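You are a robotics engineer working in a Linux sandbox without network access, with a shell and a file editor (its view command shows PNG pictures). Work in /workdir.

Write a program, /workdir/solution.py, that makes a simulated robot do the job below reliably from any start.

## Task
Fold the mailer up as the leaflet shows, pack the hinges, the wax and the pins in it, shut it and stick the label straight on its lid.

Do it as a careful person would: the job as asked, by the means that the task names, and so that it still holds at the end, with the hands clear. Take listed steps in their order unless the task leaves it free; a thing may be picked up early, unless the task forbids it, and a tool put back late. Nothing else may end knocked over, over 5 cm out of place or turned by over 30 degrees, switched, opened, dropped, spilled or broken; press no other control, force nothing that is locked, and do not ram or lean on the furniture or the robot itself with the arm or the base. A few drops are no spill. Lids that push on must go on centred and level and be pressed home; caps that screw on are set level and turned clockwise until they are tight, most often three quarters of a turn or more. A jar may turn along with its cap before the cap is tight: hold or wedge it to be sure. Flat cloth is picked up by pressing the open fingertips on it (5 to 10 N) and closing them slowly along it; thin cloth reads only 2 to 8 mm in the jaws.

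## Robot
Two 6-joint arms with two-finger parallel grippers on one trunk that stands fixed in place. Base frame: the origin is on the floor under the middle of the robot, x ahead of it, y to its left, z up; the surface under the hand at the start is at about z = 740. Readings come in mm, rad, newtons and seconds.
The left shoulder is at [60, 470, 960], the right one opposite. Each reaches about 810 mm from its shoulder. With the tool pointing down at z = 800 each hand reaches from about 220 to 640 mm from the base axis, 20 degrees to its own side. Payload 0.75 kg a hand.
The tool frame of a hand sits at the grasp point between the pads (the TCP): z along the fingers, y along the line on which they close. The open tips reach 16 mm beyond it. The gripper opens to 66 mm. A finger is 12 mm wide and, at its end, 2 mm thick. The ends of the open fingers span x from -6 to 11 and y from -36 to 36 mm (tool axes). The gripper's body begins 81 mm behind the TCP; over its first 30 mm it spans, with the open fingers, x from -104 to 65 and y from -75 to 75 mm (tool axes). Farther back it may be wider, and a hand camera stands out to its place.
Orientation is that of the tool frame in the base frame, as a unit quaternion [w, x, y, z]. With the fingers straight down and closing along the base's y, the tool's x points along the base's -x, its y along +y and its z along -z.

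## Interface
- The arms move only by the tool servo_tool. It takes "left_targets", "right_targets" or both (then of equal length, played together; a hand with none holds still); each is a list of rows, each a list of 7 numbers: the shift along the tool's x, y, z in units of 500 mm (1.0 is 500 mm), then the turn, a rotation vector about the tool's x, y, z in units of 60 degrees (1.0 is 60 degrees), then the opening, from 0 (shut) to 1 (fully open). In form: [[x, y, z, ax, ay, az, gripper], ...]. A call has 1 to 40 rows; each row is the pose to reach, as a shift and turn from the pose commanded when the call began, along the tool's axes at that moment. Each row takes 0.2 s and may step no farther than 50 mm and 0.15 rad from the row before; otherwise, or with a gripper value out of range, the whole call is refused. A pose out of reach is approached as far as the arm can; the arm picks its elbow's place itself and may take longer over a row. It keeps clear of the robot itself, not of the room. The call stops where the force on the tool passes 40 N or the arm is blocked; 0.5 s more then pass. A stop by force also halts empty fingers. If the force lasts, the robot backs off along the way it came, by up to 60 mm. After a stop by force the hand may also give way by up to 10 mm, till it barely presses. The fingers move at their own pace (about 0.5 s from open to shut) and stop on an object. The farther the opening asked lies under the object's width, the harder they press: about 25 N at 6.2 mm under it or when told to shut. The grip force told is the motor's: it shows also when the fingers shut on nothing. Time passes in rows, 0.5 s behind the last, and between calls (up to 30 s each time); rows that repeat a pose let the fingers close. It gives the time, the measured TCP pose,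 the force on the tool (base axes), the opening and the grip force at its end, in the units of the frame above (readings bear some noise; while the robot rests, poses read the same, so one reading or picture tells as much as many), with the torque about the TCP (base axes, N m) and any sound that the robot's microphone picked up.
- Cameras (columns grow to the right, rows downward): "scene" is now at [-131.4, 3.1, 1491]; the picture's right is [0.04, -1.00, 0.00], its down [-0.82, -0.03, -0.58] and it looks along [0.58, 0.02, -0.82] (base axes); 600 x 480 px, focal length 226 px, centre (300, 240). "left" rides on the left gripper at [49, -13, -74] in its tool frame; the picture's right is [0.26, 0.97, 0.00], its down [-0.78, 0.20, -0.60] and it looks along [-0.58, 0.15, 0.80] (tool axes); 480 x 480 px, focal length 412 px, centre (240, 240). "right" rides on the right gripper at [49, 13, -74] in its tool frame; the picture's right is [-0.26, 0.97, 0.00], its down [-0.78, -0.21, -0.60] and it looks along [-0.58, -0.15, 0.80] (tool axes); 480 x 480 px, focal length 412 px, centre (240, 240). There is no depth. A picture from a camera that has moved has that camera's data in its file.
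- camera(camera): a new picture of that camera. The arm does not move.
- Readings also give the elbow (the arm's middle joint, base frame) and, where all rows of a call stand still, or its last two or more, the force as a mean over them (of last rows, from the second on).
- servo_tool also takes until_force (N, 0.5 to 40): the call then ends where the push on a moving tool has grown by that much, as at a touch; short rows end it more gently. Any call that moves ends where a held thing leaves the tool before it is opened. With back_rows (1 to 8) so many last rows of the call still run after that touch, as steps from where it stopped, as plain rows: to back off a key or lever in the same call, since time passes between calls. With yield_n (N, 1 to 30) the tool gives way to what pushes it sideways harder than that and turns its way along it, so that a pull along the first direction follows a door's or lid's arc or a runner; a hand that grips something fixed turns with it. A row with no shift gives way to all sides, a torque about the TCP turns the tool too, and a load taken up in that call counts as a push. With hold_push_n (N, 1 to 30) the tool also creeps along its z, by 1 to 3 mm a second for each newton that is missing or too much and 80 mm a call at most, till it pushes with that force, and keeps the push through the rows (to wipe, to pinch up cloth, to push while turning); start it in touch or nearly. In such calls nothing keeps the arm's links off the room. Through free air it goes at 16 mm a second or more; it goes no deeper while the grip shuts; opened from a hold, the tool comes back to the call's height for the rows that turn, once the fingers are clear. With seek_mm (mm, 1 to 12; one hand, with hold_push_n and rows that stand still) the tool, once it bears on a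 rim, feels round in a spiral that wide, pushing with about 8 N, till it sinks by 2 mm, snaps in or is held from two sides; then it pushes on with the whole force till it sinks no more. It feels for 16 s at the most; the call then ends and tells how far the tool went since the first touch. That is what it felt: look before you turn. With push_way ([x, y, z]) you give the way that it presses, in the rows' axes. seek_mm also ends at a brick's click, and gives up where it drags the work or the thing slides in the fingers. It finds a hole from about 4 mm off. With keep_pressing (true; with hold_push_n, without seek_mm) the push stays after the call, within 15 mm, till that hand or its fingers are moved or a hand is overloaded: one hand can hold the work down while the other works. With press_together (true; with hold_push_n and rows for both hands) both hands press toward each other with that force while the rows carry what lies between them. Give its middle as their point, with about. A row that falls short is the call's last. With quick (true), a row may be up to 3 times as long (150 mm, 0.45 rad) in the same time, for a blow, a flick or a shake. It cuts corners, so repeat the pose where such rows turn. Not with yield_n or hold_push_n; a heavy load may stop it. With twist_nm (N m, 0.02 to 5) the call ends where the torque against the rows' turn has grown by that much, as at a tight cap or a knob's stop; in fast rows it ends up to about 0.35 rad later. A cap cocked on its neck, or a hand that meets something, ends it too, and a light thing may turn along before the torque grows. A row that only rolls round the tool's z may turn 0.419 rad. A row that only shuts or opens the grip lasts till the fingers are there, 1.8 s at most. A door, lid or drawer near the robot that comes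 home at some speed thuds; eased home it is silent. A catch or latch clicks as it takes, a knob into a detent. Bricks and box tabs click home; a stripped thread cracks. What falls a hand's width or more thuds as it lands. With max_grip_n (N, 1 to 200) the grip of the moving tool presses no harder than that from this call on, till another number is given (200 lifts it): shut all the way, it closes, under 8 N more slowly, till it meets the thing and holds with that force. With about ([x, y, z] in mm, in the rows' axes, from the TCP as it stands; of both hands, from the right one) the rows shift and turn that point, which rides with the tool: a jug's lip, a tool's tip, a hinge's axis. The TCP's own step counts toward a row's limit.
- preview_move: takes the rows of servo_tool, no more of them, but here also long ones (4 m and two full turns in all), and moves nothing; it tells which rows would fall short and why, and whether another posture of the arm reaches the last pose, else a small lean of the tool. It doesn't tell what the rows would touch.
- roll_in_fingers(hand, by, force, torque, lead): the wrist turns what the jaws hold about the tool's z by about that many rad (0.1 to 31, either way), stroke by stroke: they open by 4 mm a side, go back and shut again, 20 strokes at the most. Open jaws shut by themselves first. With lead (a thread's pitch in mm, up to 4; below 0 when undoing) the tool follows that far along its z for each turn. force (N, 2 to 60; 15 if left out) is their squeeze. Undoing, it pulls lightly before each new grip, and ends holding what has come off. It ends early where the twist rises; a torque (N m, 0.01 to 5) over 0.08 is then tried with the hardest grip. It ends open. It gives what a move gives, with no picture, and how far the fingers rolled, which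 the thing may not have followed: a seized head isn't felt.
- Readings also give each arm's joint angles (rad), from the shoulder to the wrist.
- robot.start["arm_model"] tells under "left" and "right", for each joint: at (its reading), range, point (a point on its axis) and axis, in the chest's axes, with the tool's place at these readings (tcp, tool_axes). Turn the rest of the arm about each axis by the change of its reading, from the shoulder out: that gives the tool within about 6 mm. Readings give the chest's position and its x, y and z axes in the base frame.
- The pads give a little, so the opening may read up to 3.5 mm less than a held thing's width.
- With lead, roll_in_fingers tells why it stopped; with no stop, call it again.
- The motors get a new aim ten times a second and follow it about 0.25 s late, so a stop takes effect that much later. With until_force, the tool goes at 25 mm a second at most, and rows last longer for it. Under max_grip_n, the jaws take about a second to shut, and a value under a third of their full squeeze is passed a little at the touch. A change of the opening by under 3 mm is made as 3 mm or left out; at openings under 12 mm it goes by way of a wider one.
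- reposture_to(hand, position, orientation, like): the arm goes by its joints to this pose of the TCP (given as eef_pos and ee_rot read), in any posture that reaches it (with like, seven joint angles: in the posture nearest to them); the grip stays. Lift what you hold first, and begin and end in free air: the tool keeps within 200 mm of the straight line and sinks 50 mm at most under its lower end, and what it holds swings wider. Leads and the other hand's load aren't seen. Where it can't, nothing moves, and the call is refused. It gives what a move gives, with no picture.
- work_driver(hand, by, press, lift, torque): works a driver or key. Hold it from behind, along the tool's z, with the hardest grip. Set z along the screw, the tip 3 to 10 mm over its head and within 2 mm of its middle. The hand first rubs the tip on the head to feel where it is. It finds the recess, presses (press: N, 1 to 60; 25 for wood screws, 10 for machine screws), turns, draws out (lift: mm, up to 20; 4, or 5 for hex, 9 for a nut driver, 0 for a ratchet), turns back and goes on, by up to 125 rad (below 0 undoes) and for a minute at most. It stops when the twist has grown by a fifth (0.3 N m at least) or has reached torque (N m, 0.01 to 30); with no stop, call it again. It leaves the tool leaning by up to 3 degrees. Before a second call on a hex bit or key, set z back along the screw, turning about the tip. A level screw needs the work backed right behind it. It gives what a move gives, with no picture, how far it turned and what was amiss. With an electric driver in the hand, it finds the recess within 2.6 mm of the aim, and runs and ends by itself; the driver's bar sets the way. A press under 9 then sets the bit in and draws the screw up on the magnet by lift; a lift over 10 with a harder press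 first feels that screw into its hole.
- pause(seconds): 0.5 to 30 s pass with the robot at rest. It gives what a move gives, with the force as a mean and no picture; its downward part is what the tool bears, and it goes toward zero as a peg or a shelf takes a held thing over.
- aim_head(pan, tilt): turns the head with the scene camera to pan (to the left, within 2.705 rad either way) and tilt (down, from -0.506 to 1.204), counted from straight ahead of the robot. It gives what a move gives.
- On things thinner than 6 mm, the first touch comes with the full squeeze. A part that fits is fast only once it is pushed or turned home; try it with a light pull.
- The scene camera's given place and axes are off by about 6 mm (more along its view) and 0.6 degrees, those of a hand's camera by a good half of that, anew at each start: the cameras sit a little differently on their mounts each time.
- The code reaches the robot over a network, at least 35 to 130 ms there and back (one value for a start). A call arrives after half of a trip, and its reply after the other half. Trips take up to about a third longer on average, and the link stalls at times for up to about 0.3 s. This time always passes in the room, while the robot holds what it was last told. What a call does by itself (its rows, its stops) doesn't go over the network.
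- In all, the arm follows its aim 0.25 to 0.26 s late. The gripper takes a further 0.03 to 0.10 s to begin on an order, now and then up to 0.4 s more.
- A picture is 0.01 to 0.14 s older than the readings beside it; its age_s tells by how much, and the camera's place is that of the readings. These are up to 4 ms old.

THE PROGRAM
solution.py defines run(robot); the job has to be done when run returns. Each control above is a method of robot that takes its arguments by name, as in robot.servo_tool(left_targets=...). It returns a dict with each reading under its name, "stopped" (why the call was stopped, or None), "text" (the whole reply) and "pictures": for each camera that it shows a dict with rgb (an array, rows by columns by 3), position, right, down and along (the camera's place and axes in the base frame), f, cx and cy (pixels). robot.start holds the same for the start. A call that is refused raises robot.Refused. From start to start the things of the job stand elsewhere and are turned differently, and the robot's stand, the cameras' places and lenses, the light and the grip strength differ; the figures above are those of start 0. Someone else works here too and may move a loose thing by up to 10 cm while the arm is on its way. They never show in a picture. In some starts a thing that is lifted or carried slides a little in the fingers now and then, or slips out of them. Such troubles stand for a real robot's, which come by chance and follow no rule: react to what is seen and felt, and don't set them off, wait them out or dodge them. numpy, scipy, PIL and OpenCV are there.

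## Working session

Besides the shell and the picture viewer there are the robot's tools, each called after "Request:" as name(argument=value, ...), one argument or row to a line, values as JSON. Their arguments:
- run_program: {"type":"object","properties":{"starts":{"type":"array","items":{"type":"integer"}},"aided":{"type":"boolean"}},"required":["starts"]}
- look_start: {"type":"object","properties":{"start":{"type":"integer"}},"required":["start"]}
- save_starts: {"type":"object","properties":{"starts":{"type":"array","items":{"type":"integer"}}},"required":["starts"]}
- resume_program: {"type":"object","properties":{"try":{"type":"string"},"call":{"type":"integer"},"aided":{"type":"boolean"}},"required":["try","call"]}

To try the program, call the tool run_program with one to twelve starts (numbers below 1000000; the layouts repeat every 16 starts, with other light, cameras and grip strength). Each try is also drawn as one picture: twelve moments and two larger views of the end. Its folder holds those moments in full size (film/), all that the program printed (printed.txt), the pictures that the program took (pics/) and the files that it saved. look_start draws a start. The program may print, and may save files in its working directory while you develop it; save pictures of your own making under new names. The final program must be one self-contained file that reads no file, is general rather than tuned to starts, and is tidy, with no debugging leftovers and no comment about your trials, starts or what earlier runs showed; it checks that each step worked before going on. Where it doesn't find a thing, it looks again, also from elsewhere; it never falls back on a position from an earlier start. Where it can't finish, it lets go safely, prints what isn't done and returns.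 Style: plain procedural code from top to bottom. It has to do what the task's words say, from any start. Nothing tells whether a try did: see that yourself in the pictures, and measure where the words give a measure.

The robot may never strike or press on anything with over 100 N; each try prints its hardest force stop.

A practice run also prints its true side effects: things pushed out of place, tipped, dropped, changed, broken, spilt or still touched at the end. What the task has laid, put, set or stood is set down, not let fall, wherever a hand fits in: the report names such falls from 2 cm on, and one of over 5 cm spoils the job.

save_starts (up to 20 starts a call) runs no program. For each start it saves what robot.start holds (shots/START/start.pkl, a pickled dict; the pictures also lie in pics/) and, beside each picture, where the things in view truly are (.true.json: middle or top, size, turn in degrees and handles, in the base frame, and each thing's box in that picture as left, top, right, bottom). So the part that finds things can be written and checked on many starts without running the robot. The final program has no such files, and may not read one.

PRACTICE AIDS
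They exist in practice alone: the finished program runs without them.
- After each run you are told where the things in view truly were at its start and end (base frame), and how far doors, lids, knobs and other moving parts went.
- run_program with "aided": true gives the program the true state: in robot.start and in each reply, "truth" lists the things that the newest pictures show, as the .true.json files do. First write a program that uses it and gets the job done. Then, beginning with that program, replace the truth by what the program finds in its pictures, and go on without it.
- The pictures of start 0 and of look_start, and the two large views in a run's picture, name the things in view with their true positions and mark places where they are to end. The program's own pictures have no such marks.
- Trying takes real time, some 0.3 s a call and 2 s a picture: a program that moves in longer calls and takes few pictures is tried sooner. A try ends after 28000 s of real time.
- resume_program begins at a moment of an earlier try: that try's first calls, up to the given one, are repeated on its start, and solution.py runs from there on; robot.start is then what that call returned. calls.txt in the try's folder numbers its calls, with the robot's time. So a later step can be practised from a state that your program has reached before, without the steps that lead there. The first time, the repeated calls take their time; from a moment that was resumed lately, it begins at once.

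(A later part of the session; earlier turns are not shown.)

Request:
run_program(
  starts=[76,78,79,80,84,86,87,88,91,95,100,104],
  aided=true,
)

```text
start 76: the program ran to its end; ended at 3531 s after 1472 calls; force stops 0; side effects: none; picture: runs/125_start76/film.png
truly, at the start (base frame, mm): mailer middle [303.0, 180.0, 741.0], turned -70.0 degrees; hinges middle [406.0, 556.0, 753.0], turned -86.0 degrees; mailer inside top [307.0, 181.0, 743.0], turned -70.0 degrees; wax middle [459.0, 424.0, 750.0], turned -47.0 degrees; pins middle [563.0, 310.0, 752.0], turned -68.0 degrees; label middle [464.0, -219.0, 815.0], turned -118.0 degrees; mailer right front ear middle [268.0, 41.0, 741.0], turned to -0.0 degrees (shut 90.0, open 0.0); mailer right outer wall middle [346.0, 61.0, 741.0], turned to -0.0 degrees (shut 90.0, open 0.0); mailer right wall top middle [356.0, 32.0, 741.0], turned to 0.0 degrees (shut 90.0, open 0.0); mailer right inner wall middle [366.0, 4.0, 741.0], turned to 0.0 degrees (shut 90.0, open 0.0); mailer front wall middle [226.0, 152.0, 741.0], turned to 0.0 degrees (shut 90.0, open 0.0); mailer right back ear middle [418.0, 95.0, 741.0], turned to 0.0 degrees (shut 90.0, open 0.0); mailer back wall middle [380.0, 207.0, 741.0], turned to -0.0 degrees (shut 90.0, open 0.0); mailer right lid wing middle [492.0, 134.0, 741.0], turned to 0.0 degrees (shut 90.0, open 0.0); mailer left inner wall middle [240.0, 356.0, 741.0], turned to 0.0 degrees (shut 90.0, open 0.0); mailer left wall top middle [250.0, 327.0, 741.0], turned to 0.0 degrees (shut 90.0, open 0.0)
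truly, at the end (base frame, mm): label middle [482.0, 63.0, 796.0], turned -33.0 degrees; cubby divider middle [380.0, -759.0, 778.0], turned 0.0 degrees
truly, parts that move: mailer right front ear turns from 90 (shut) to 0 (open) degrees: -0 at the start, -18.8 to 148 on the way, 89.5 at the end; mailer right outer wall turns from 90 (shut) to 0 (open) degrees: -0 at the start, -0.1 to 90.6 on the way, 89.5 at the end; mailer right wall top turns from 90 (shut) to 0 (open) degrees: 0 at the start, -0.1 to 98.4 on the way, 87.7 at the end; mailer right inner wall turns from 90 (shut) to 0 (open) degrees: 0 at the start, 0 to 109.2 on the way, 91.6 at the end; mailer front wall turns from 90 (shut) to 0 (open) degrees: 0 at the start, -0.5 to 143 on the way, 89.4 at the end; mailer right back ear turns from 90 (shut) to 0 (open) degrees: 0 at the start, -39.2 to 148.1 on the way, 89.5 at the end; mailer back wall turns from 90 (shut) to 0 (open) degrees: -0 at the start, -0 to 149.4 on the way, 91 at the end; mailer right lid wing turns from 90 (shut) to 0 (open) degrees: 0 at the start, 0 to 154.6 on the way, 90.5 at the end
Done: the mailer is folded, packed, shut and labelled.

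start 78: the program ran to its end; ended at 3543 s after 1445 calls; force stops 0; side effects: none; picture: runs/125_start78/film.png
truly, at the start (base frame, mm): mailer middle [289.0, 159.0, 741.0], turned -90.0 degrees; hinges middle [263.0, 447.0, 753.0], turned -173.0 degrees; mailer inside top [293.0, 159.0, 743.0], turned -90.0 degrees; wax middle [607.0, 330.0, 750.0], turned 83.0 degrees; pins middle [437.0, 401.0, 752.0], turned -27.0 degrees; label middle [507.0, -191.0, 815.0], turned -53.0 degrees; mailer right outer wall middle [288.0, 33.0, 741.0], turned to -0.0 degrees (shut 90.0, open 0.0); mailer right wall top middle [287.0, 2.0, 741.0], turned to 0.0 degrees (shut 90.0, open 0.0); mailer right inner wall middle [287.0, -29.0, 741.0], turned to 0.0 degrees (shut 90.0, open 0.0); mailer right front ear middle [207.0, 41.0, 741.0], turned to -0.0 degrees (shut 90.0, open 0.0); mailer right back ear middle [368.0, 39.0, 741.0], turned to 0.0 degrees (shut 90.0, open 0.0); mailer front wall middle [207.0, 159.0, 741.0], turned to 0.0 degrees (shut 90.0, open 0.0); mailer back wall middle [370.0, 158.0, 741.0], turned to -0.0 degrees (shut 90.0, open 0.0); mailer right lid wing middle [450.0, 50.0, 741.0], turned to 0.0 degrees (shut 90.0, open 0.0); mailer lid middle [450.0, 157.0, 741.0], turned to -0.0 degrees (shut 90.0, open 0.0); mailer left inner wall middle [290.0, 346.0, 741.0], turned to 0.0 degrees (shut 90.0, open 0.0)
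truly, at the end (base frame, mm): label middle [383.0, 54.0, 796.0], turned 52.0 degrees; cubby divider middle [380.0, -709.0, 778.0], turned 0.0 degrees; cubby divider middle [380.0, -751.0, 778.0], turned 0.0 degrees; divider block middle [380.0, -730.0, 751.0], turned -90.0 degrees
truly, parts that move: mailer right outer wall turns from 90 (shut) to 0 (open) degrees: -0 at the start, -0.1 to 90.5 on the way, 89.5 at the end; mailer right wall top turns from 90 (shut) to 0 (open) degrees: 0 at the start, -0.1 to 98.5 on the way, 89 at the end; mailer right inner wall turns from 90 (shut) to 0 (open) degrees: 0 at the start, 0 to 110.9 on the way, 90.3 at the end; mailer right front ear turns from 90 (shut) to 0 (open) degrees: -0 at the start, -32.7 to 148.8 on the way, 89.5 at the end; mailer right back ear turns from 90 (shut) to 0 (open) degrees: 0 at the start, -30.4 to 152.1 on the way, 89.5 at the end; mailer front wall turns from 90 (shut) to 0 (open) degrees: 0 at the start, 0 to 148 on the way, 89.1 at the end; mailer back wall turns from 90 (shut) to 0 (open) degrees: -0 at the start, -0 to 147.5 on the way, 91.3 at the end; mailer right lid wing turns from 90 (shut) to 0 (open) degrees: 0 at the start, 0 to 159.6 on the way, 93.9 at the end
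Done: the mailer is folded, packed, shut and labelled.

start 79: the program ran to its end; ended at 1846 s after 644 calls; force stops 1, the hardest at 40 N; side effects: none; picture: runs/125_start79/film.png
truly, at the start (base frame, mm): mailer middle [346.0, 159.0, 741.0], turned -76.0 degrees; hinges middle [369.0, 561.0, 753.0], turned 147.0 degrees; mailer inside top [350.0, 160.0, 743.0], turned -76.0 degrees; wax middle [315.0, 451.0, 750.0], turned 42.0 degrees; pins middle [492.0, 412.0, 752.0], turned -170.0 degrees; label middle [362.0, -245.0, 815.0], turned -95.0 degrees; mailer right front ear middle [297.0, 24.0, 741.0], turned to -0.0 degrees (shut 90.0, open 0.0); mailer right outer wall middle [376.0, 36.0, 741.0], turned to -0.0 degrees (shut 90.0, open 0.0); mailer right wall top middle [384.0, 6.0, 741.0], turned to 0.0 degrees (shut 90.0, open 0.0); mailer front wall middle [267.0, 139.0, 741.0], turned to 0.0 degrees (shut 90.0, open 0.0); mailer right inner wall middle [391.0, -23.0, 741.0], turned to 0.0 degrees (shut 90.0, open 0.0); mailer right back ear middle [452.0, 63.0, 741.0], turned to 0.0 degrees (shut 90.0, open 0.0); mailer back wall middle [426.0, 178.0, 741.0], turned to -0.0 degrees (shut 90.0, open 0.0); mailer left front ear middle [240.0, 255.0, 741.0], turned to -0.0 degrees (shut 90.0, open 0.0); mailer right lid wing middle [529.0, 93.0, 741.0], turned to 0.0 degrees (shut 90.0, open 0.0); mailer left outer wall middle [316.0, 281.0, 741.0], turned to -0.0 degrees (shut 90.0, open 0.0)
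truly, at the end (base frame, mm): mailer middle [378.0, 40.0, 741.0], turned -153.0 degrees; hinges middle [369.0, 561.0, 753.0], turned 147.0 degrees; mailer inside top [380.0, 37.0, 743.0], turned -153.0 degrees; wax middle [406.0, 675.0, 750.0], turned 1.0 degrees; pins middle [296.0, 653.0, 752.0], turned -179.0 degrees; label middle [362.0, -245.0, 815.0], turned -95.0 degrees; label feeder middle [410.0, -250.0, 777.0], turned -95.0 degrees
truly, parts that move: mailer right front ear turns from 90 (shut) to 0 (open) degrees: -0 at the start, -0 to 0.1 on the way, 0.1 at the end; mailer right outer wall turns from 90 (shut) to 0 (open) degrees: -0 at the start, -0 to 0.5 on the way, 0.2 at the end; mailer right wall top turns from 90 (shut) to 0 (open) degrees: 0 at the start, -0.1 to 0.3 on the way, 0.2 at the end; mailer front wall turns from 90 (shut) to 0 (open) degrees: 0 at the start, 0 to 42 on the way, 18 at the end; mailer right inner wall turns from 90 (shut) to 0 (open) degrees: 0 at the start, -0.2 to 0.1 on the way, 0.1 at the end; mailer right back ear turns from 90 (shut) to 0 (open) degrees: 0 at the start, -46.8 to 0.1 on the way, -21.9 at the end; mailer back wall turns from 90 (shut) to 0 (open) degrees: -0 at the start, -0 to 151.4 on the way, 77.2 at the end; mailer left front ear turns from 90 (shut) to 0 (open) degrees: -0 at the start, -0 to 0.4 on the way, 0.3 at the end
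Not done, from this step on: the front wall does not stand

start 80: the program ran to its end; ended at 3784 s after 1559 calls; force stops 0; side effects: none; picture: runs/125_start80/film.png
truly, at the start (base frame, mm): mailer middle [345.0, 48.0, 741.0], turned -8.0 degrees; hinges middle [341.0, 455.0, 753.0], turned 104.0 degrees; mailer inside top [345.0, 52.0, 743.0], turned -8.0 degrees; wax middle [566.0, 404.0, 750.0], turned 119.0 degrees; pins middle [239.0, 336.0, 752.0], turned 27.0 degrees; label middle [502.0, -200.0, 815.0], turned -127.0 degrees; mailer front wall middle [333.0, -33.0, 741.0], turned to 0.0 degrees (shut 90.0, open 0.0); mailer right front ear middle [450.0, -49.0, 741.0], turned to -0.0 degrees (shut 90.0, open 0.0); mailer right outer wall middle [469.0, 29.0, 741.0], turned to -0.0 degrees (shut 90.0, open 0.0); mailer left front ear middle [216.0, -14.0, 741.0], turned to -0.0 degrees (shut 90.0, open 0.0); mailer tuck flap middle [379.0, 283.0, 741.0], turned to -0.0 degrees (shut 90.0, open 0.0); mailer right wall top middle [500.0, 25.0, 741.0], turned to 0.0 degrees (shut 90.0, open 0.0); mailer back wall middle [357.0, 128.0, 741.0], turned to -0.0 degrees (shut 90.0, open 0.0); mailer left outer wall middle [220.0, 66.0, 741.0], turned to -0.0 degrees (shut 90.0, open 0.0); mailer right inner wall middle [530.0, 20.0, 741.0], turned to 0.0 degrees (shut 90.0, open 0.0); mailer right back ear middle [474.0, 110.0, 741.0], turned to 0.0 degrees (shut 90.0, open 0.0)
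truly, at the end (base frame, mm): label middle [438.0, 150.0, 796.0], turned -43.0 degrees; mailer left wall top middle [351.0, 223.0, 797.0], turned to 87.1 degrees (shut 90.0, open 0.0); mailer left outer wall middle [349.0, 226.0, 769.0], turned to 89.5 degrees (shut 90.0, open 0.0); mailer left inner wall middle [354.0, 221.0, 770.0], turned to 92.1 degrees (shut 90.0, open 0.0)
truly, parts that move: mailer front wall turns from 90 (shut) to 0 (open) degrees: 0 at the start, 0 to 142.1 on the way, 89.4 at the end; mailer right front ear turns from 90 (shut) to 0 (open) degrees: -0 at the start, -16 to 147.1 on the way, 89.5 at the end; mailer right outer wall turns from 90 (shut) to 0 (open) degrees: -0 at the start, -0.1 to 90.5 on the way, 89.5 at the end; mailer left front ear turns from 90 (shut) to 0 (open) degrees: -0 at the start, -16 to 141.9 on the way, 89.5 at the end; mailer tuck flap turns from 90 (shut) to 0 (open) degrees: -0 at the start, -0 to 116.5 on the way, 88 at the end; mailer right wall top turns from 90 (shut) to 0 (open) degrees: 0 at the start, -0.3 to 98.3 on the way, 86.7 at the end; mailer back wall turns from 90 (shut) to 0 (open) degrees: -0 at the start, -0 to 148.6 on the way, 91 at the end; mailer left outer wall turns from 90 (shut) to 0 (open) degrees: -0 at the start, -0.1 to 91.1 on the way, 89.5 at the end
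Done: the mailer is folded, packed, shut and labelled.

start 84: the program ran to its end; ended at 1577 s after 587 calls; force stops 0; side effects: none; picture: runs/125_start84/film.png
truly, at the start (base frame, mm): mailer middle [399.0, -9.0, 741.0], turned -4.0 degrees; hinges middle [354.0, 420.0, 753.0], turned -125.0 degrees; mailer inside top [400.0, -5.0, 743.0], turned -4.0 degrees; wax middle [537.0, 420.0, 750.0], turned 21.0 degrees; pins middle [606.0, 245.0, 752.0], turned -73.0 degrees; label middle [392.0, -232.0, 815.0], turned -113.0 degrees; mailer left front ear middle [276.0, -81.0, 741.0], turned to -0.0 degrees (shut 90.0, open 0.0); mailer left outer wall middle [274.0, 0.0, 741.0], turned to -0.0 degrees (shut 90.0, open 0.0); mailer left wall top middle [243.0, 2.0, 741.0], turned to 0.0 degrees (shut 90.0, open 0.0); mailer left inner wall middle [213.0, 4.0, 741.0], turned to 0.0 degrees (shut 90.0, open 0.0); mailer front wall middle [394.0, -90.0, 741.0], turned to 0.0 degrees (shut 90.0, open 0.0); mailer left back ear middle [287.0, 79.0, 741.0], turned to 0.0 degrees (shut 90.0, open 0.0); mailer tuck flap middle [416.0, 228.0, 741.0], turned to -0.0 degrees (shut 90.0, open 0.0); mailer back wall middle [405.0, 73.0, 741.0], turned to -0.0 degrees (shut 90.0, open 0.0); mailer lid middle [411.0, 152.0, 741.0], turned to -0.0 degrees (shut 90.0, open 0.0); mailer left lid wing middle [304.0, 161.0, 741.0], turned to 0.0 degrees (shut 90.0, open 0.0)
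truly, at the end (base frame, mm): mailer middle [387.0, 42.0, 741.0], turned -147.0 degrees; hinges middle [404.0, 624.0, 753.0], turned -180.0 degrees; mailer inside top [390.0, 39.0, 743.0], turned -147.0 degrees; wax middle [287.0, 618.0, 750.0], turned 1.0 degrees; pins middle [534.0, 625.0, 752.0], turned 1.0 degrees; label middle [392.0, -232.0, 815.0], turned -113.0 degrees; label feeder middle [436.0, -251.0, 777.0], turned -113.0 degrees
truly, parts that move: mailer left front ear turns from 90 (shut) to 0 (open) degrees: -0 at the start, -0 to 0.2 on the way, 0.2 at the end; mailer left outer wall turns from 90 (shut) to 0 (open) degrees: -0 at the start, -0 to 0.8 on the way, 0.1 at the end; mailer left wall top turns from 90 (shut) to 0 (open) degrees: 0 at the start, 0 to 0.2 on the way, 0.1 at the end; mailer left inner wall turns from 90 (shut) to 0 (open) degrees: 0 at the start, 0 to 0 on the way, -0 at the end; mailer front wall turns from 90 (shut) to 0 (open) degrees: 0 at the start, 0 to 40.7 on the way, 11.9 at the end; mailer left back ear turns from 90 (shut) to 0 (open) degrees: 0 at the start, -26.8 to 0 on the way, -11.8 at the end; mailer tuck flap turns from 90 (shut) to 0 (open) degrees: -0 at the start, -0 to 43.7 on the way, 19.1 at the end; mailer back wall turns from 90 (shut) to 0 (open) degrees: -0 at the start, -0 to 145.9 on the way, 75.1 at the end
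Not done, from this step on: the front wall does not stand

start 86: the program ran to its end; ended at 2324 s after 827 calls; force stops 1, the hardest at 41 N; side effects: none; picture: runs/125_start86/film.png
truly, at the start (base frame, mm): mailer middle [355.0, 154.0, 741.0], turned -102.0 degrees; hinges middle [371.0, 436.0, 753.0], turned -55.0 degrees; mailer inside top [359.0, 153.0, 743.0], turned -102.0 degrees; wax middle [602.0, 279.0, 750.0], turned -65.0 degrees; pins middle [589.0, 411.0, 752.0], turned -58.0 degrees; label middle [395.0, -213.0, 815.0], turned -122.0 degrees; mailer right wall top middle [323.0, 1.0, 741.0], turned to 0.0 degrees (shut 90.0, open 0.0); mailer right outer wall middle [329.0, 31.0, 741.0], turned to -0.0 degrees (shut 90.0, open 0.0); mailer right front ear middle [252.0, 55.0, 741.0], turned to -0.0 degrees (shut 90.0, open 0.0); mailer right inner wall middle [317.0, -29.0, 741.0], turned to 0.0 degrees (shut 90.0, open 0.0); mailer right back ear middle [409.0, 22.0, 741.0], turned to 0.0 degrees (shut 90.0, open 0.0); mailer left front ear middle [301.0, 287.0, 741.0], turned to -0.0 degrees (shut 90.0, open 0.0); mailer left inner wall middle [394.0, 337.0, 741.0], turned to 0.0 degrees (shut 90.0, open 0.0); mailer left wall top middle [388.0, 308.0, 741.0], turned to 0.0 degrees (shut 90.0, open 0.0); mailer front wall middle [276.0, 171.0, 741.0], turned to 0.0 degrees (shut 90.0, open 0.0); mailer left outer wall middle [381.0, 278.0, 741.0], turned to -0.0 degrees (shut 90.0, open 0.0)
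truly, at the end (base frame, mm): mailer middle [357.0, 120.0, 741.0], turned -59.0 degrees; hinges middle [404.0, 646.0, 753.0], turned 1.0 degrees; mailer inside top [360.0, 122.0, 743.0], turned -59.0 degrees; wax middle [531.0, 648.0, 750.0], turned -179.0 degrees; pins middle [289.0, 669.0, 752.0], turned -179.0 degrees; label middle [395.0, -213.0, 815.0], turned -122.0 degrees; mailer tuck flap middle [491.0, 199.0, 887.0], turned to 19.1 degrees (shut 90.0, open 0.0); mailer left lid wing middle [394.0, 267.0, 831.0], turned to 0.1 degrees (shut 90.0, open 0.0); label feeder middle [435.0, -239.0, 777.0], turned -122.0 degrees
truly, parts that move: mailer right wall top turns from 90 (shut) to 0 (open) degrees: 0 at the start, -0.3 to 3.1 on the way, 0.2 at the end; mailer right outer wall turns from 90 (shut) to 0 (open) degrees: -0 at the start, -0.1 to 0.6 on the way, 0.1 at the end; mailer right front ear turns from 90 (shut) to 0 (open) degrees: -0 at the start, -19.4 to 0.1 on the way, -6.4 at the end; mailer right inner wall turns from 90 (shut) to 0 (open) degrees: 0 at the start, 0 to 38.3 on the way, 18.7 at the end; mailer right back ear turns from 90 (shut) to 0 (open) degrees: 0 at the start, -34.9 to 147.2 on the way, 87.2 at the end; mailer left front ear turns from 90 (shut) to 0 (open) degrees: -0 at the start, -19.4 to 146.9 on the way, 87 at the end; mailer left inner wall turns from 90 (shut) to 0 (open) degrees: 0 at the start, -0.2 to 39.4 on the way, 18.8 at the end; mailer left wall top turns from 90 (shut) to 0 (open) degrees: 0 at the start, 0 to 7.3 on the way, 0.2 at the end
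Not done, from this step on: stopped in row 34 (left hand): the arm was blocked; the commanded pose is now the measured one

start 87: the program ran to its end; ended at 3805 s after 1557 calls; force stops 1, the hardest at 40 N; side effects: none; picture: runs/125_start87/film.png
truly, at the start (base frame, mm): mailer middle [365.0, 29.0, 741.0], turned -107.0 degrees; hinges middle [320.0, 397.0, 753.0], turned -41.0 degrees; mailer inside top [369.0, 28.0, 743.0], turned -107.0 degrees; wax middle [482.0, 465.0, 750.0], turned -83.0 degrees; pins middle [619.0, 186.0, 752.0], turned 80.0 degrees; label middle [417.0, -301.0, 815.0], turned -75.0 degrees; mailer right front ear middle [253.0, -61.0, 741.0], turned to -0.0 degrees (shut 90.0, open 0.0); mailer front wall middle [287.0, 53.0, 741.0], turned to 0.0 degrees (shut 90.0, open 0.0); mailer right outer wall middle [327.0, -91.0, 741.0], turned to -0.0 degrees (shut 90.0, open 0.0); mailer right wall top middle [318.0, -121.0, 741.0], turned to 0.0 degrees (shut 90.0, open 0.0); mailer right inner wall middle [309.0, -150.0, 741.0], turned to 0.0 degrees (shut 90.0, open 0.0); mailer right back ear middle [406.0, -108.0, 741.0], turned to 0.0 degrees (shut 90.0, open 0.0); mailer back wall middle [443.0, 5.0, 741.0], turned to -0.0 degrees (shut 90.0, open 0.0); mailer left front ear middle [323.0, 166.0, 741.0], turned to -0.0 degrees (shut 90.0, open 0.0); mailer left inner wall middle [420.0, 208.0, 741.0], turned to 0.0 degrees (shut 90.0, open 0.0); mailer left outer wall middle [402.0, 149.0, 741.0], turned to -0.0 degrees (shut 90.0, open 0.0)
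truly, at the end (base frame, mm): label middle [392.0, 39.0, 796.0], turned 52.0 degrees; label feeder middle [466.0, -285.0, 777.0], turned -77.0 degrees
truly, parts that move: mailer right front ear turns from 90 (shut) to 0 (open) degrees: -0 at the start, -21.1 to 147 on the way, 89.5 at the end; mailer front wall turns from 90 (shut) to 0 (open) degrees: 0 at the start, 0 to 143.8 on the way, 89.4 at the end; mailer right outer wall turns from 90 (shut) to 0 (open) degrees: -0 at the start, -0.1 to 90.5 on the way, 89.5 at the end; mailer right wall top turns from 90 (shut) to 0 (open) degrees: 0 at the start, -0.2 to 98.2 on the way, 89.4 at the end; mailer right inner wall turns from 90 (shut) to 0 (open) degrees: 0 at the start, -0.2 to 107.1 on the way, 89.9 at the end; mailer right back ear turns from 90 (shut) to 0 (open) degrees: 0 at the start, -27.9 to 154.2 on the way, 89.5 at the end; mailer back wall turns from 90 (shut) to 0 (open) degrees: -0 at the start, -0 to 146.8 on the way, 91 at the end; mailer left front ear turns from 90 (shut) to 0 (open) degrees: -0 at the start, -21.1 to 147.7 on the way, 89.5 at the end
Done: the mailer is folded, packed, shut and labelled.

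start 88: the program ran to its end; ended at 4275 s after 1868 calls; force stops 0; side effects: none; picture: runs/125_start88/film.png
truly, at the start (base frame, mm): mailer middle [457.0, 205.0, 741.0], turned -54.0 degrees; hinges middle [466.0, 449.0, 753.0], turned -93.0 degrees; mailer inside top [460.0, 207.0, 743.0], turned -54.0 degrees; wax middle [438.0, 547.0, 750.0], turned -149.0 degrees; pins middle [391.0, 452.0, 752.0], turned 157.0 degrees; label middle [513.0, -208.0, 815.0], turned -53.0 degrees; mailer front wall middle [391.0, 157.0, 741.0], turned to 0.0 degrees (shut 90.0, open 0.0); mailer right front ear middle [461.0, 61.0, 741.0], turned to -0.0 degrees (shut 90.0, open 0.0); mailer left front ear middle [323.0, 254.0, 741.0], turned to -0.0 degrees (shut 90.0, open 0.0); mailer right outer wall middle [530.0, 102.0, 741.0], turned to -0.0 degrees (shut 90.0, open 0.0); mailer right wall top middle [548.0, 77.0, 741.0], turned to 0.0 degrees (shut 90.0, open 0.0); mailer left outer wall middle [384.0, 307.0, 741.0], turned to -0.0 degrees (shut 90.0, open 0.0); mailer right inner wall middle [566.0, 52.0, 741.0], turned to 0.0 degrees (shut 90.0, open 0.0); mailer left inner wall middle [348.0, 357.0, 741.0], turned to 0.0 degrees (shut 90.0, open 0.0); mailer left wall top middle [366.0, 332.0, 741.0], turned to 0.0 degrees (shut 90.0, open 0.0); mailer back wall middle [524.0, 252.0, 741.0], turned to -0.0 degrees (shut 90.0, open 0.0)
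truly, at the end (base frame, mm): label middle [445.0, 139.0, 796.0], turned -61.0 degrees; mailer left wall top middle [398.0, 239.0, 797.0], turned to 84.2 degrees (shut 90.0, open 0.0); mailer left outer wall middle [397.0, 242.0, 769.0], turned to 89.5 degrees (shut 90.0, open 0.0); mailer left inner wall middle [400.0, 235.0, 770.0], turned to 95.0 degrees (shut 90.0, open 0.0); mailer left lid wing middle [402.0, 232.0, 774.0], turned to 88.9 degrees (shut 90.0, open 0.0)
truly, parts that move: mailer front wall turns from 90 (shut) to 0 (open) degrees: 0 at the start, -3.6 to 143.4 on the way, 89.4 at the end; mailer right front ear turns from 90 (shut) to 0 (open) degrees: -0 at the start, -19.9 to 143 on the way, 89.5 at the end; mailer left front ear turns from 90 (shut) to 0 (open) degrees: -0 at the start, -19.9 to 147.1 on the way, 89.5 at the end; mailer right outer wall turns from 90 (shut) to 0 (open) degrees: -0 at the start, -0.1 to 90.5 on the way, 89.5 at the end; mailer right wall top turns from 90 (shut) to 0 (open) degrees: 0 at the start, 0 to 98.2 on the way, 82.8 at the end; mailer left outer wall turns from 90 (shut) to 0 (open) degrees: -0 at the start, -4.6 to 90.9 on the way, 89.5 at the end; mailer right inner wall turns from 90 (shut) to 0 (open) degrees: 0 at the start, 0 to 104 on the way, 96.4 at the end; mailer left inner wall turns from 90 (shut) to 0 (open) degrees: 0 at the start, 0 to 107.7 on the way, 95 at the end
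Done: the mailer is folded, packed, shut and labelled.

start 91: the program ran to its end; ended at 4067 s after 1689 calls; force stops 1, the hardest at 40 N; side effects: none; picture: runs/125_start91/film.png
truly, at the start (base frame, mm): mailer middle [383.0, 215.0, 741.0], turned -45.0 degrees; hinges middle [301.0, 428.0, 753.0], turned 180.0 degrees; mailer inside top [386.0, 218.0, 743.0], turned -45.0 degrees; wax middle [381.0, 538.0, 750.0], turned -65.0 degrees; pins middle [626.0, 502.0, 752.0], turned -119.0 degrees; label middle [287.0, -235.0, 815.0], turned -72.0 degrees; mailer left lid wing middle [422.0, 406.0, 741.0], turned to 0.0 degrees (shut 90.0, open 0.0); mailer right front ear middle [410.0, 75.0, 741.0], turned to -0.0 degrees (shut 90.0, open 0.0); mailer left back ear middle [356.0, 356.0, 741.0], turned to 0.0 degrees (shut 90.0, open 0.0); mailer front wall middle [325.0, 158.0, 741.0], turned to 0.0 degrees (shut 90.0, open 0.0); mailer left wall top middle [272.0, 326.0, 741.0], turned to 0.0 degrees (shut 90.0, open 0.0); mailer left inner wall middle [251.0, 348.0, 741.0], turned to 0.0 degrees (shut 90.0, open 0.0); mailer left outer wall middle [294.0, 304.0, 741.0], turned to -0.0 degrees (shut 90.0, open 0.0); label feeder middle [332.0, -220.0, 777.0], turned -72.0 degrees; mailer lid middle [497.0, 329.0, 741.0], turned to -0.0 degrees (shut 90.0, open 0.0); mailer back wall middle [441.0, 273.0, 741.0], turned to -0.0 degrees (shut 90.0, open 0.0)
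truly, at the end (base frame, mm): label middle [380.0, 59.0, 796.0], turned -43.0 degrees; label feeder middle [335.0, -221.0, 777.0], turned -70.0 degrees; cubby divider middle [380.0, -709.0, 778.0], turned 0.0 degrees; cubby divider middle [380.0, -751.0, 778.0], turned 0.0 degrees; divider block middle [380.0, -730.0, 751.0], turned -90.0 degrees; mailer left wall top middle [299.0, 140.0, 797.0], turned to 89.4 degrees (shut 90.0, open 0.0)
truly, parts that move: mailer left lid wing turns from 90 (shut) to 0 (open) degrees: 0 at the start, -29 to 158.3 on the way, 91.9 at the end; mailer right front ear turns from 90 (shut) to 0 (open) degrees: -0 at the start, -25.7 to 149.9 on the way, 89.5 at the end; mailer left back ear turns from 90 (shut) to 0 (open) degrees: 0 at the start, -49.9 to 150.8 on the way, 89.5 at the end; mailer front wall turns from 90 (shut) to 0 (open) degrees: 0 at the start, -0.1 to 145.5 on the way, 89.4 at the end; mailer left wall top turns from 90 (shut) to 0 (open) degrees: 0 at the start, -1 to 97.3 on the way, 89.4 at the end; mailer left inner wall turns from 90 (shut) to 0 (open) degrees: 0 at the start, -0.1 to 110.1 on the way, 89.8 at the end; mailer left outer wall turns from 90 (shut) to 0 (open) degrees: -0 at the start, -0.2 to 90.5 on the way, 89.5 at the end; mailer lid turns from 90 (shut) to 0 (open) degrees: -0 at the start, -69.9 to 91.5 on the way, 91.5 at the end
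Done: the mailer is folded, packed, shut and labelled.

start 95: the program ran to its end; ended at 3878 s after 1516 calls; force stops 0; side effects: none; picture: runs/125_start95/film.png
truly, at the start (base frame, mm): mailer middle [346.0, 159.0, 741.0], turned -76.0 degrees; hinges middle [369.0, 561.0, 753.0], turned 147.0 degrees; mailer inside top [350.0, 159.0, 743.0], turned -76.0 degrees; wax middle [316.0, 451.0, 750.0], turned 42.0 degrees; pins middle [492.0, 412.0, 752.0], turned -170.0 degrees; label middle [362.0, -245.0, 815.0], turned -95.0 degrees; mailer right front ear middle [297.0, 24.0, 741.0], turned to -0.0 degrees (shut 90.0, open 0.0); mailer right wall top middle [384.0, 6.0, 741.0], turned to 0.0 degrees (shut 90.0, open 0.0); mailer right outer wall middle [376.0, 36.0, 741.0], turned to -0.0 degrees (shut 90.0, open 0.0); mailer right inner wall middle [391.0, -23.0, 741.0], turned to 0.0 degrees (shut 90.0, open 0.0); mailer left inner wall middle [302.0, 340.0, 741.0], turned to 0.0 degrees (shut 90.0, open 0.0); mailer front wall middle [267.0, 139.0, 741.0], turned to 0.0 degrees (shut 90.0, open 0.0); mailer left wall top middle [309.0, 311.0, 741.0], turned to 0.0 degrees (shut 90.0, open 0.0); mailer left back ear middle [396.0, 293.0, 741.0], turned to 0.0 degrees (shut 90.0, open 0.0); mailer left outer wall middle [316.0, 281.0, 741.0], turned to -0.0 degrees (shut 90.0, open 0.0); mailer right back ear middle [452.0, 63.0, 741.0], turned to 0.0 degrees (shut 90.0, open 0.0)
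truly, at the end (base frame, mm): label middle [420.0, 110.0, 796.0], turned 52.0 degrees; label feeder middle [410.0, -250.0, 777.0], turned -95.0 degrees
truly, parts that move: mailer right front ear turns from 90 (shut) to 0 (open) degrees: -0 at the start, -23.3 to 149.5 on the way, 89.5 at the end; mailer right wall top turns from 90 (shut) to 0 (open) degrees: 0 at the start, -0.2 to 86 on the way, 83.5 at the end; mailer right outer wall turns from 90 (shut) to 0 (open) degrees: -0 at the start, -0.1 to 90.5 on the way, 89.5 at the end; mailer right inner wall turns from 90 (shut) to 0 (open) degrees: 0 at the start, 0 to 106.3 on the way, 95.8 at the end; mailer left inner wall turns from 90 (shut) to 0 (open) degrees: 0 at the start, -0.2 to 110.7 on the way, 91.8 at the end; mailer front wall turns from 90 (shut) to 0 (open) degrees: 0 at the start, 0 to 144.7 on the way, 89.3 at the end; mailer left wall top turns from 90 (shut) to 0 (open) degrees: 0 at the start, -0.3 to 97.4 on the way, 87.5 at the end; mailer left back ear turns from 90 (shut) to 0 (open) degrees: 0 at the start, -48.3 to 148.6 on the way, 89.5 at the end
Done: the mailer is folded, packed, shut and labelled.

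start 100: the program ran to its end; ended at 3935 s after 1603 calls; force stops 0; side effects: none; picture: runs/125_start100/film.png
truly, at the start (base frame, mm): mailer middle [399.0, -9.0, 741.0], turned -4.0 degrees; hinges middle [354.0, 420.0, 753.0], turned -125.0 degrees; mailer inside top [400.0, -5.0, 743.0], turned -4.0 degrees; wax middle [537.0, 419.0, 750.0], turned 21.0 degrees; pins middle [606.0, 245.0, 752.0], turned -73.0 degrees; label middle [392.0, -232.0, 815.0], turned -113.0 degrees; mailer left front ear middle [276.0, -81.0, 741.0], turned to -0.0 degrees (shut 90.0, open 0.0); mailer left outer wall middle [274.0, 0.0, 741.0], turned to -0.0 degrees (shut 90.0, open 0.0); mailer left wall top middle [243.0, 2.0, 741.0], turned to 0.0 degrees (shut 90.0, open 0.0); mailer left inner wall middle [213.0, 4.0, 741.0], turned to 0.0 degrees (shut 90.0, open 0.0); mailer tuck flap middle [416.0, 228.0, 741.0], turned to -0.0 degrees (shut 90.0, open 0.0); mailer front wall middle [394.0, -90.0, 741.0], turned to 0.0 degrees (shut 90.0, open 0.0); mailer left lid wing middle [304.0, 160.0, 741.0], turned to 0.0 degrees (shut 90.0, open 0.0); mailer left back ear middle [287.0, 79.0, 741.0], turned to 0.0 degrees (shut 90.0, open 0.0); mailer lid middle [411.0, 152.0, 741.0], turned to -0.0 degrees (shut 90.0, open 0.0); mailer back wall middle [405.0, 73.0, 741.0], turned to -0.0 degrees (shut 90.0, open 0.0)
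truly, at the end (base frame, mm): label middle [382.0, 136.0, 796.0], turned 44.0 degrees; label feeder middle [436.0, -251.0, 777.0], turned -113.0 degrees
truly, parts that move: mailer left front ear turns from 90 (shut) to 0 (open) degrees: -0 at the start, -12.1 to 146.9 on the way, 89.5 at the end; mailer left outer wall turns from 90 (shut) to 0 (open) degrees: -0 at the start, -0.1 to 91.1 on the way, 89.5 at the end; mailer left wall top turns from 90 (shut) to 0 (open) degrees: 0 at the start, -0.4 to 88.9 on the way, 88.5 at the end; mailer left inner wall turns from 90 (shut) to 0 (open) degrees: 0 at the start, -0.2 to 110.6 on the way, 90.8 at the end; mailer tuck flap turns from 90 (shut) to 0 (open) degrees: -0 at the start, -0 to 130.4 on the way, 88.2 at the end; mailer front wall turns from 90 (shut) to 0 (open) degrees: 0 at the start, 0 to 140.5 on the way, 89.2 at the end; mailer left lid wing turns from 90 (shut) to 0 (open) degrees: 0 at the start, 0 to 158 on the way, 92.3 at the end; mailer left back ear turns from 90 (shut) to 0 (open) degrees: 0 at the start, -27.9 to 147.4 on the way, 89.5 at the end
Done: the mailer is folded, packed, shut and labelled.

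start 104: the program ran to its end; ended at 4287 s after 1786 calls; force stops 1, the hardest at 40 N; side effects: none; picture: runs/125_start104/film.png
truly, at the start (base frame, mm): mailer middle [457.0, 205.0, 741.0], turned -54.0 degrees; hinges middle [466.0, 449.0, 753.0], turned -93.0 degrees; mailer inside top [460.0, 207.0, 743.0], turned -54.0 degrees; wax middle [438.0, 547.0, 750.0], turned -149.0 degrees; pins middle [391.0, 452.0, 752.0], turned 157.0 degrees; label middle [513.0, -208.0, 815.0], turned -53.0 degrees; mailer front wall middle [391.0, 157.0, 741.0], turned to 0.0 degrees (shut 90.0, open 0.0); mailer left inner wall middle [348.0, 357.0, 741.0], turned to 0.0 degrees (shut 90.0, open 0.0); mailer left wall top middle [366.0, 332.0, 741.0], turned to 0.0 degrees (shut 90.0, open 0.0); mailer right front ear middle [461.0, 62.0, 741.0], turned to -0.0 degrees (shut 90.0, open 0.0); mailer left outer wall middle [384.0, 307.0, 741.0], turned to -0.0 degrees (shut 90.0, open 0.0); mailer left front ear middle [323.0, 254.0, 741.0], turned to -0.0 degrees (shut 90.0, open 0.0); mailer left back ear middle [453.0, 348.0, 741.0], turned to 0.0 degrees (shut 90.0, open 0.0); mailer right outer wall middle [530.0, 102.0, 741.0], turned to -0.0 degrees (shut 90.0, open 0.0); mailer left lid wing middle [527.0, 386.0, 741.0], turned to 0.0 degrees (shut 90.0, open 0.0); mailer right wall top middle [548.0, 77.0, 741.0], turned to 0.0 degrees (shut 90.0, open 0.0)
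truly, at the end (base frame, mm): label middle [442.0, 56.0, 796.0], turned -76.0 degrees
truly, parts that move: mailer front wall turns from 90 (shut) to 0 (open) degrees: 0 at the start, -1.7 to 140.4 on the way, 89.4 at the end; mailer left inner wall turns from 90 (shut) to 0 (open) degrees: 0 at the start, -0.1 to 112.5 on the way, 85.8 at the end; mailer left wall top turns from 90 (shut) to 0 (open) degrees: 0 at the start, -1 to 95.1 on the way, 93.4 at the end; mailer right front ear turns from 90 (shut) to 0 (open) degrees: -0 at the start, -11.9 to 143.9 on the way, 89.5 at the end; mailer left outer wall turns from 90 (shut) to 0 (open) degrees: -0 at the start, -4.9 to 92.9 on the way, 89.5 at the end; mailer left front ear turns from 90 (shut) to 0 (open) degrees: -0 at the start, -11.9 to 145.3 on the way, 89.5 at the end; mailer left back ear turns from 90 (shut) to 0 (open) degrees: 0 at the start, -19.8 to 147.1 on the way, 89.5 at the end; mailer right outer wall turns from 90 (shut) to 0 (open) degrees: -0 at the start, -0.1 to 90.5 on the way, 89.5 at the end
Done: the mailer is folded, packed, shut and labelled.
```

```bash
cd /workdir; for s in 79 84; do echo == $s; sed -n '/FOLD_FRONT/,$p' runs/125_start$s/log.txt | cut -c1-170 | head -60; done
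```

```text
== 79
 273  FOLD_FRONT ['front'] t=1058
 273   PINCH_UP ['front'] t=1058
 275    route 20 [ 365.    90.  -127.5]
 275    slide jaws 10 l 15/20 [365.  60. -90.]
 281    grip l 2.1 16.6
 294    seen l [-3.5 -4.5 -0.9] 3 (362 64 -89) back:84 lid:-32 tuck:21 be-:-24 be+:-24 
 296    route 6 [ 365.    90.  -127.5]
 296    slide pins 0 l r 4/6 [ 365.    60.  -112.5]
 299     eased 12 -6.0 16.9
 312      end [-1. -0. -1.] [0. 0. 0.] [ 0. -1. -3.] [ 1. -1.  1.] [0. 0. 0.] [ 1.  0. -3.]
 317    seen l [-4.6 -5.  -0.6] 2 (376 65 -109) back:81 lid:-33 tuck:21 be-:-24 be+:-24 | w+-6
 317    by left 0.57
 331    pinch w 58.3 g 7.4 [ 4. -3. 21.] z 2.6
 341   seen l [-4.7 -3.9 -0.4] 3 (378 64 -110) front:7 back:80 lid:-33 tuck:21 be-:-24 be+:-24 
 341   PINCH_UP ['front'] t=1297
 341    by left 0.55
 355    pinch w 55.3 g 3.7 [ 4. -3. 22.] z 2.6
 357    ! stopped (left hand): the force on the tool passed its limit at 40 N (the readings are from after the stop); the commanded pose is now the measured one []
 365   seen l [-4.6 -5.3 -0.6] 3 (377 59 -111) front:18 back:75 lid:-36 tuck:21 be-:-22 be+:-22 | tuck+5
 368   route 5 [ 380.    60.  -142.5]
 368   slide pins 0 l r 2/5 [ 380.   60. -120.]
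 385     end [-6. -9. 16.] [0. 0. 0.] [ 1.  0. -4.] [1. 2. 1.] [0. 0. 0.] [ 1.  0. -3.]
 392   seen l [-3.4 -3.5 -1.4] 3 (371 75 -113) front:18 back:75 lid:-35 tuck:21 be-:-22 be+:-22 | fe--5
 395   route 5 [ 380.    60.  -142.5]
 395   slide fingers 2 l 2/5 [ 380.   60. -120.]
 405     end [-7. -8. 16.] [0. 0. 0.] [ 0. -0. -3.]
 411   seen l [-3.7 -4.1 -1.3] 3 (371 75 -113) front:18 back:75 lid:-35 tuck:21 be-:-22 be+:-22 
 414   route 5 [ 380.    60.  -142.5]
 414   slide pins 0 l r 2/5 [ 380.   60. -120.]
 431     end [-5. -9. 15.] [0. 0. 0.] [ 0.  0. -3.] [-2.  2.  1.] [0. 0. 0.] [ 0.  1. -3.]
 438   seen l [-4.  -4.5 -1.2] 3 (377 67 -112) front:18 back:75 lid:-35 tuck:21 be-:-22 be+:-22 
 441   route 5 [ 380.    60.  -142.5]
 441   slide pins 0 l r 4/5 [ 395.   60. -135.]
 459     end [-6. -8. 16.] [0. 0. 0.] [-1.  0. -3.] [1. 2. 0.] [0. 0. 0.] [ 1.  1. -4.]
 466   seen l [-3.2 -6.1 -0.9] 3 (371 94 -118) front:18 back:75 lid:-34 tuck:21 be-:-23 be+:-22 
 472   seen l [-2.9 -3.1 -1.1] 3 (371 94 -118) front:18 back:75 lid:-34 tuck:21 be-:-23 be+:-22 
 474   route 6 [ 365.   60. -150.]
 474   slide jaws 15 r 5/6 [ 365.    60.  -142.5]
 480   grip r 2.1 17.1
 496   seen l [-4.4 -4.4 -1.1] 3 (364 68 -141) front:18 back:77 lid:-35 tuck:22 be-:-20 be+:-22 
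 496   by left 0.30
 532   stroke 16N l e [6 1 5] F [0 0 2] g 0 0 (370 59 -145) front:18 back:77 lid:-35 tuck?22 be-:-21 be+:-22
 544  seen l [-3.7 -4.8 -0.6] 3 (369 59 -145) front:18 back:77 lid:-35 tuck:22 be-:-21 be+:-22 | tuck+6
 544  FOLD_FRONT ['front'] t=1955
 544   by left 0.30
 579   stroke 16N l e [6 2 5] F [ 1 -1  1] g 0 25 (374 51 -149) front:18 back:77 lid:-34 tuck?22 be-:-21 be+:-22
 592  seen l [-3.7 -5.6 -0.4] 3 (373 50 -149) front:18 back:77 lid:-34 tuck:22 be-:-21 be+:-22 
 592  FOLD_FRONT ['front'] t=2098
 592   by left 0.30
 628   stroke 16N l e [4 1 3] F [ 2 -4  3] g 0 0 (379 41 -153) front:18 back:77 lid:-34 tuck?22 be-:-21 be+:-22
 640  seen l [-5.3 -4.9 -1.2] 3 (378 40 -153) front:18 back:77 lid:-34 tuck:22 be-:-21 be+:-22 
 640  BACK_OUT t=2250
 644  END t=2267 (378 40 -153) front:18 back:77 lid:-34 tuck:22 be-:-21 be+:-22 ('label', array([143.6, 246.7,  75. ]), 58, 0)
== 84
 302  FOLD_FRONT ['front'] t=1009
 302   PINCH_UP ['front'] t=1009
 304    route 21 [ 365.    90.  -127.5]
 304    slide jaws 10 l 16/21 [365.  60. -90.]
 310    grip l 2.1 15.5
 324    seen l [-1.5 -2.7 -0.7] 3 (366 61 -89) back:80 lid:-28 tuck:20 be-:-12 be+:-12 
 327    route 6 [ 365.    90.  -127.5]
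 327    slide pins 0 l r 4/6 [ 365.    60.  -112.5]
 345      end [ 1.  0. -1.] [0. 0. 0.] [-1.  1. -3.] [ 2.  0. -1.] [0. 0. 0.] [ 1.  0. -2.]
 352    seen l [-3.3 -3.2 -0.6] 3 (368 65 -107) back:78 lid:-28 tuck:20 be-:-12 be+:-12 
 355    route 5 [ 365.    90.  -127.5]
 355    slide pins 0 l r 3/5 [ 380.   60. -120.]
 373      end [-1.  1.  0.] [0. 0. 0.] [ 0. -0. -3.] [-0.  0. -0.] [0. 0. 0.] [ 1.  0. -4.]
 380    seen l [-3.4 -2.8 -0.9] 3 (387 68 -118) back:76 lid:-28 tuck:20 be-:-12 be+:-12 
 380    by left 0.56
 396    pinch w 59.6 g 8.8 [ 6. -6. 23.] z 0.7
 406   seen l [-2.4 -1.4 -0.6] 3 (389 66 -119) front:7 back:76 lid:-28 tuck:20 be-:-12 be+:-12 
 406   PINCH_UP ['front'] t=1357
 406    by left 0.61
 422    pinch w 56.8 g 4.5 [ 6. -6. 21.] z 0.7
 433   seen l [-2.8 -2.4 -1.1] 3 (393 66 -119) front:16 back:73 lid:-30 tuck:20 be-:-12 be+:-12 
 436   route 4 [ 380.    60.  -142.5]
 436   slide jaws 15 r 4/4 [ 380.    60.  -142.5]
 442   grip r 2.1 15.4
 458   seen l [-4.6 -2.4 -0.8] 3 (391 62 -142) front:16 back:75 lid:-30 tuck:19 be-?-12 be+:-12 | w+-5
 458   by left 0.31
 486   stroke 16N l e [ 0 -2 -1] F [ 1 -5  2] g 0 24 (391 58 -143) front:12 back:75 lid:-30 tuck?19 be-:-12 be+:-12
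 498  seen l [-3.6 -2.  -0.9] 3 (389 55 -143) front:12 back:75 lid:-30 tuck:19 be-:-12 be+:-12 
 498  FOLD_FRONT ['front'] t=1632
 498   by left 0.27
 528   stroke 16N l e [ 0 -1 -1] F [ 1 -4  1] g 0 0 (389 51 -145) front:12 back:75 lid:-30 tuck?19 be-:-12 be+:-12
 540  seen l [-4.2 -2.4 -0.4] 3 (388 49 -145) front:12 back:75 lid:-30 tuck:19 be-:-12 be+:-12 | tuck+5
 540  FOLD_FRONT ['front'] t=1764
 540   by left 0.29
 571   stroke 16N l e [-1 -1 -1] F [ 0 -1  0] g 0 23 (389 44 -147) front:12 back:75 lid:-30 tuck?19 be-:-12 be+:-12
 583  seen l [-3.5 -2.8 -0.2] 3 (387 42 -147) front:12 back:75 lid:-30 tuck:19 be-:-12 be+:-12 | tuck+6
 583  BACK_OUT t=1914
 587  END t=1931 (387 42 -147) front:12 back:75 lid:-30 tuck:19 be-?-12 be+:-12 ('label', array([145. , 232.5,  75. ]), 34, 0)
```

```bash
cd /workdir; tail -22 runs/125_start86/log.txt | cut -c1-220; for r in runs/125_start*; do echo "$(basename $r) $(grep -c 'eased' $r/log.txt) $(grep 'lid up' $r/log.txt | awk '{print $NF}' | tr '\n' ' ') $(grep -c ' X ' $r/log.txt) $(tail -1 $r/log.txt | sed 's/.*array//' | cut -c1-40)"; done
```

```text
 739   grip r 2.6 17.1
 751   seen l [-9.6 -2.3 -0.4] 2 (419 50 60) front:85 back:72 lid:-33 tuck:18 fe-:87 be-:84 i-:19 fe+:-6 be+:-15 i+:19 | i+-11
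 751   by left 0.49
 775   stroke 2N l e [ 1  1 -1] F [1 0 2] g 0 22 (418 49 60) front:85 back:75 lid?-33 tuck?18 fe-:87 be-:84 i-?19 fe+:-6 be+:146 i+:19
 789  seen l [-9.1 -3.3 -0.4] 3 (417 47 60) front:85 back:75 lid:-33 tuck:18 fe-:87 be-:84 i-?19 fe+:-6 be+:87 i+:19 | i+-9
 789  FOLD_EAR ['front ear+'] t=2790
 792   route 20 [350.  165.  -82.5]
 792   slide jaws 28 l 17/20 [350. 120. -60.]
 798   grip l 1.8 33.0
 807   ! stopped in row 14 (left hand): the arm was blocked; the commanded pose is now the measured one []
 807   X fold_ear stopped in row 14 (left hand): the arm was blocked; the commanded pose is now the measured one
 807  BACK_OUT t=2859
 810   ! None ['left hand out of reach, approached as far as the arm can: row 4 (row 4: joint 3 at its end (1 is at the shoulder); short by 10.0 mm and 0.052 rad)']
 813  ! None ['left hand out of reach, approached as far as the arm can: row 4 (row 4: joint 3, 5 at its end (1 is at the shoulder); short by 6.0 mm and 0.052 rad)']
 817  ! None ['left hand out of reach, approached as far as the arm can: row 4 (row 4: joint 3 at its end (1 is at the shoulder); short by 5.0 mm and 0.035 rad)']
 821  ! stopped in row 34 (left hand): the arm was blocked; the commanded pose is now the measured one []
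 821  BACK_OUT t=2883
 822   ! None ['left hand out of reach, approached as far as the arm can: row 1 (row 1: joint 3, 5 at its end (1 is at the shoulder); short by 9.0 mm and 0.017 rad)']
 824   ! stopped in row 40 (left hand): the arm was blocked; the commanded pose is now the measured one []
 825   ! None ['left hand out of reach, approached as far as the arm can: row 1 (row 1: joint 3, 5 at its end (1 is at the shoulder); short by 8.0 mm and 0.017 rad)']
 827   ! None ['left hand out of reach, approached as far as the arm can: row 2 (row 2: joint 5 at its end (1 is at the shoulder); short by 6.0 mm and 0.0 rad)']
 827  END t=2894 (357 120 -59) front?84 back:76 lid:-33 tuck:19 fe-:87 be-:84 i-?19 fe+?-6 be+:87 i+?19 ('label', array([ 305. , -138.9,   75. ]), -63, 0)
125_start100 4 0.00  0 ([19.8,  3. , 56. ]), -1, 3)
125_start104 3 0.00  4 ([20.5,  1.5, 56. ]), 0, 3)
125_start76 3 0.07  0 ([21.4,  3.7, 56. ]), 0, 3)
125_start78 6 0.00  0 ([19.7,  0.5, 56. ]), -1, 3)
125_start79 1  0 ([143.6, 246.7,  75. ]), 58, 0)
125_start80 3 0.10  0 ([18.2,  2.7, 56. ]), -2, 3)
125_start84 1  0 ([145. , 232.5,  75. ]), 34, 0)
125_start86 0  3 ([ 305. , -138.9,   75. ]), -63, 0)
125_start87 2 0.06  0 ([19.1,  1.6, 56. ]), 0, 3)
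125_start88 6 0.00  0 ([15. , -1.1, 56. ]), 3, 3)
125_start91 7 0.06  4 ([19. , -2.8, 56. ]), 0, 3)
125_start95 6 0.00  0 ([20. ,  0.5, 56. ]), 0, 3)
```

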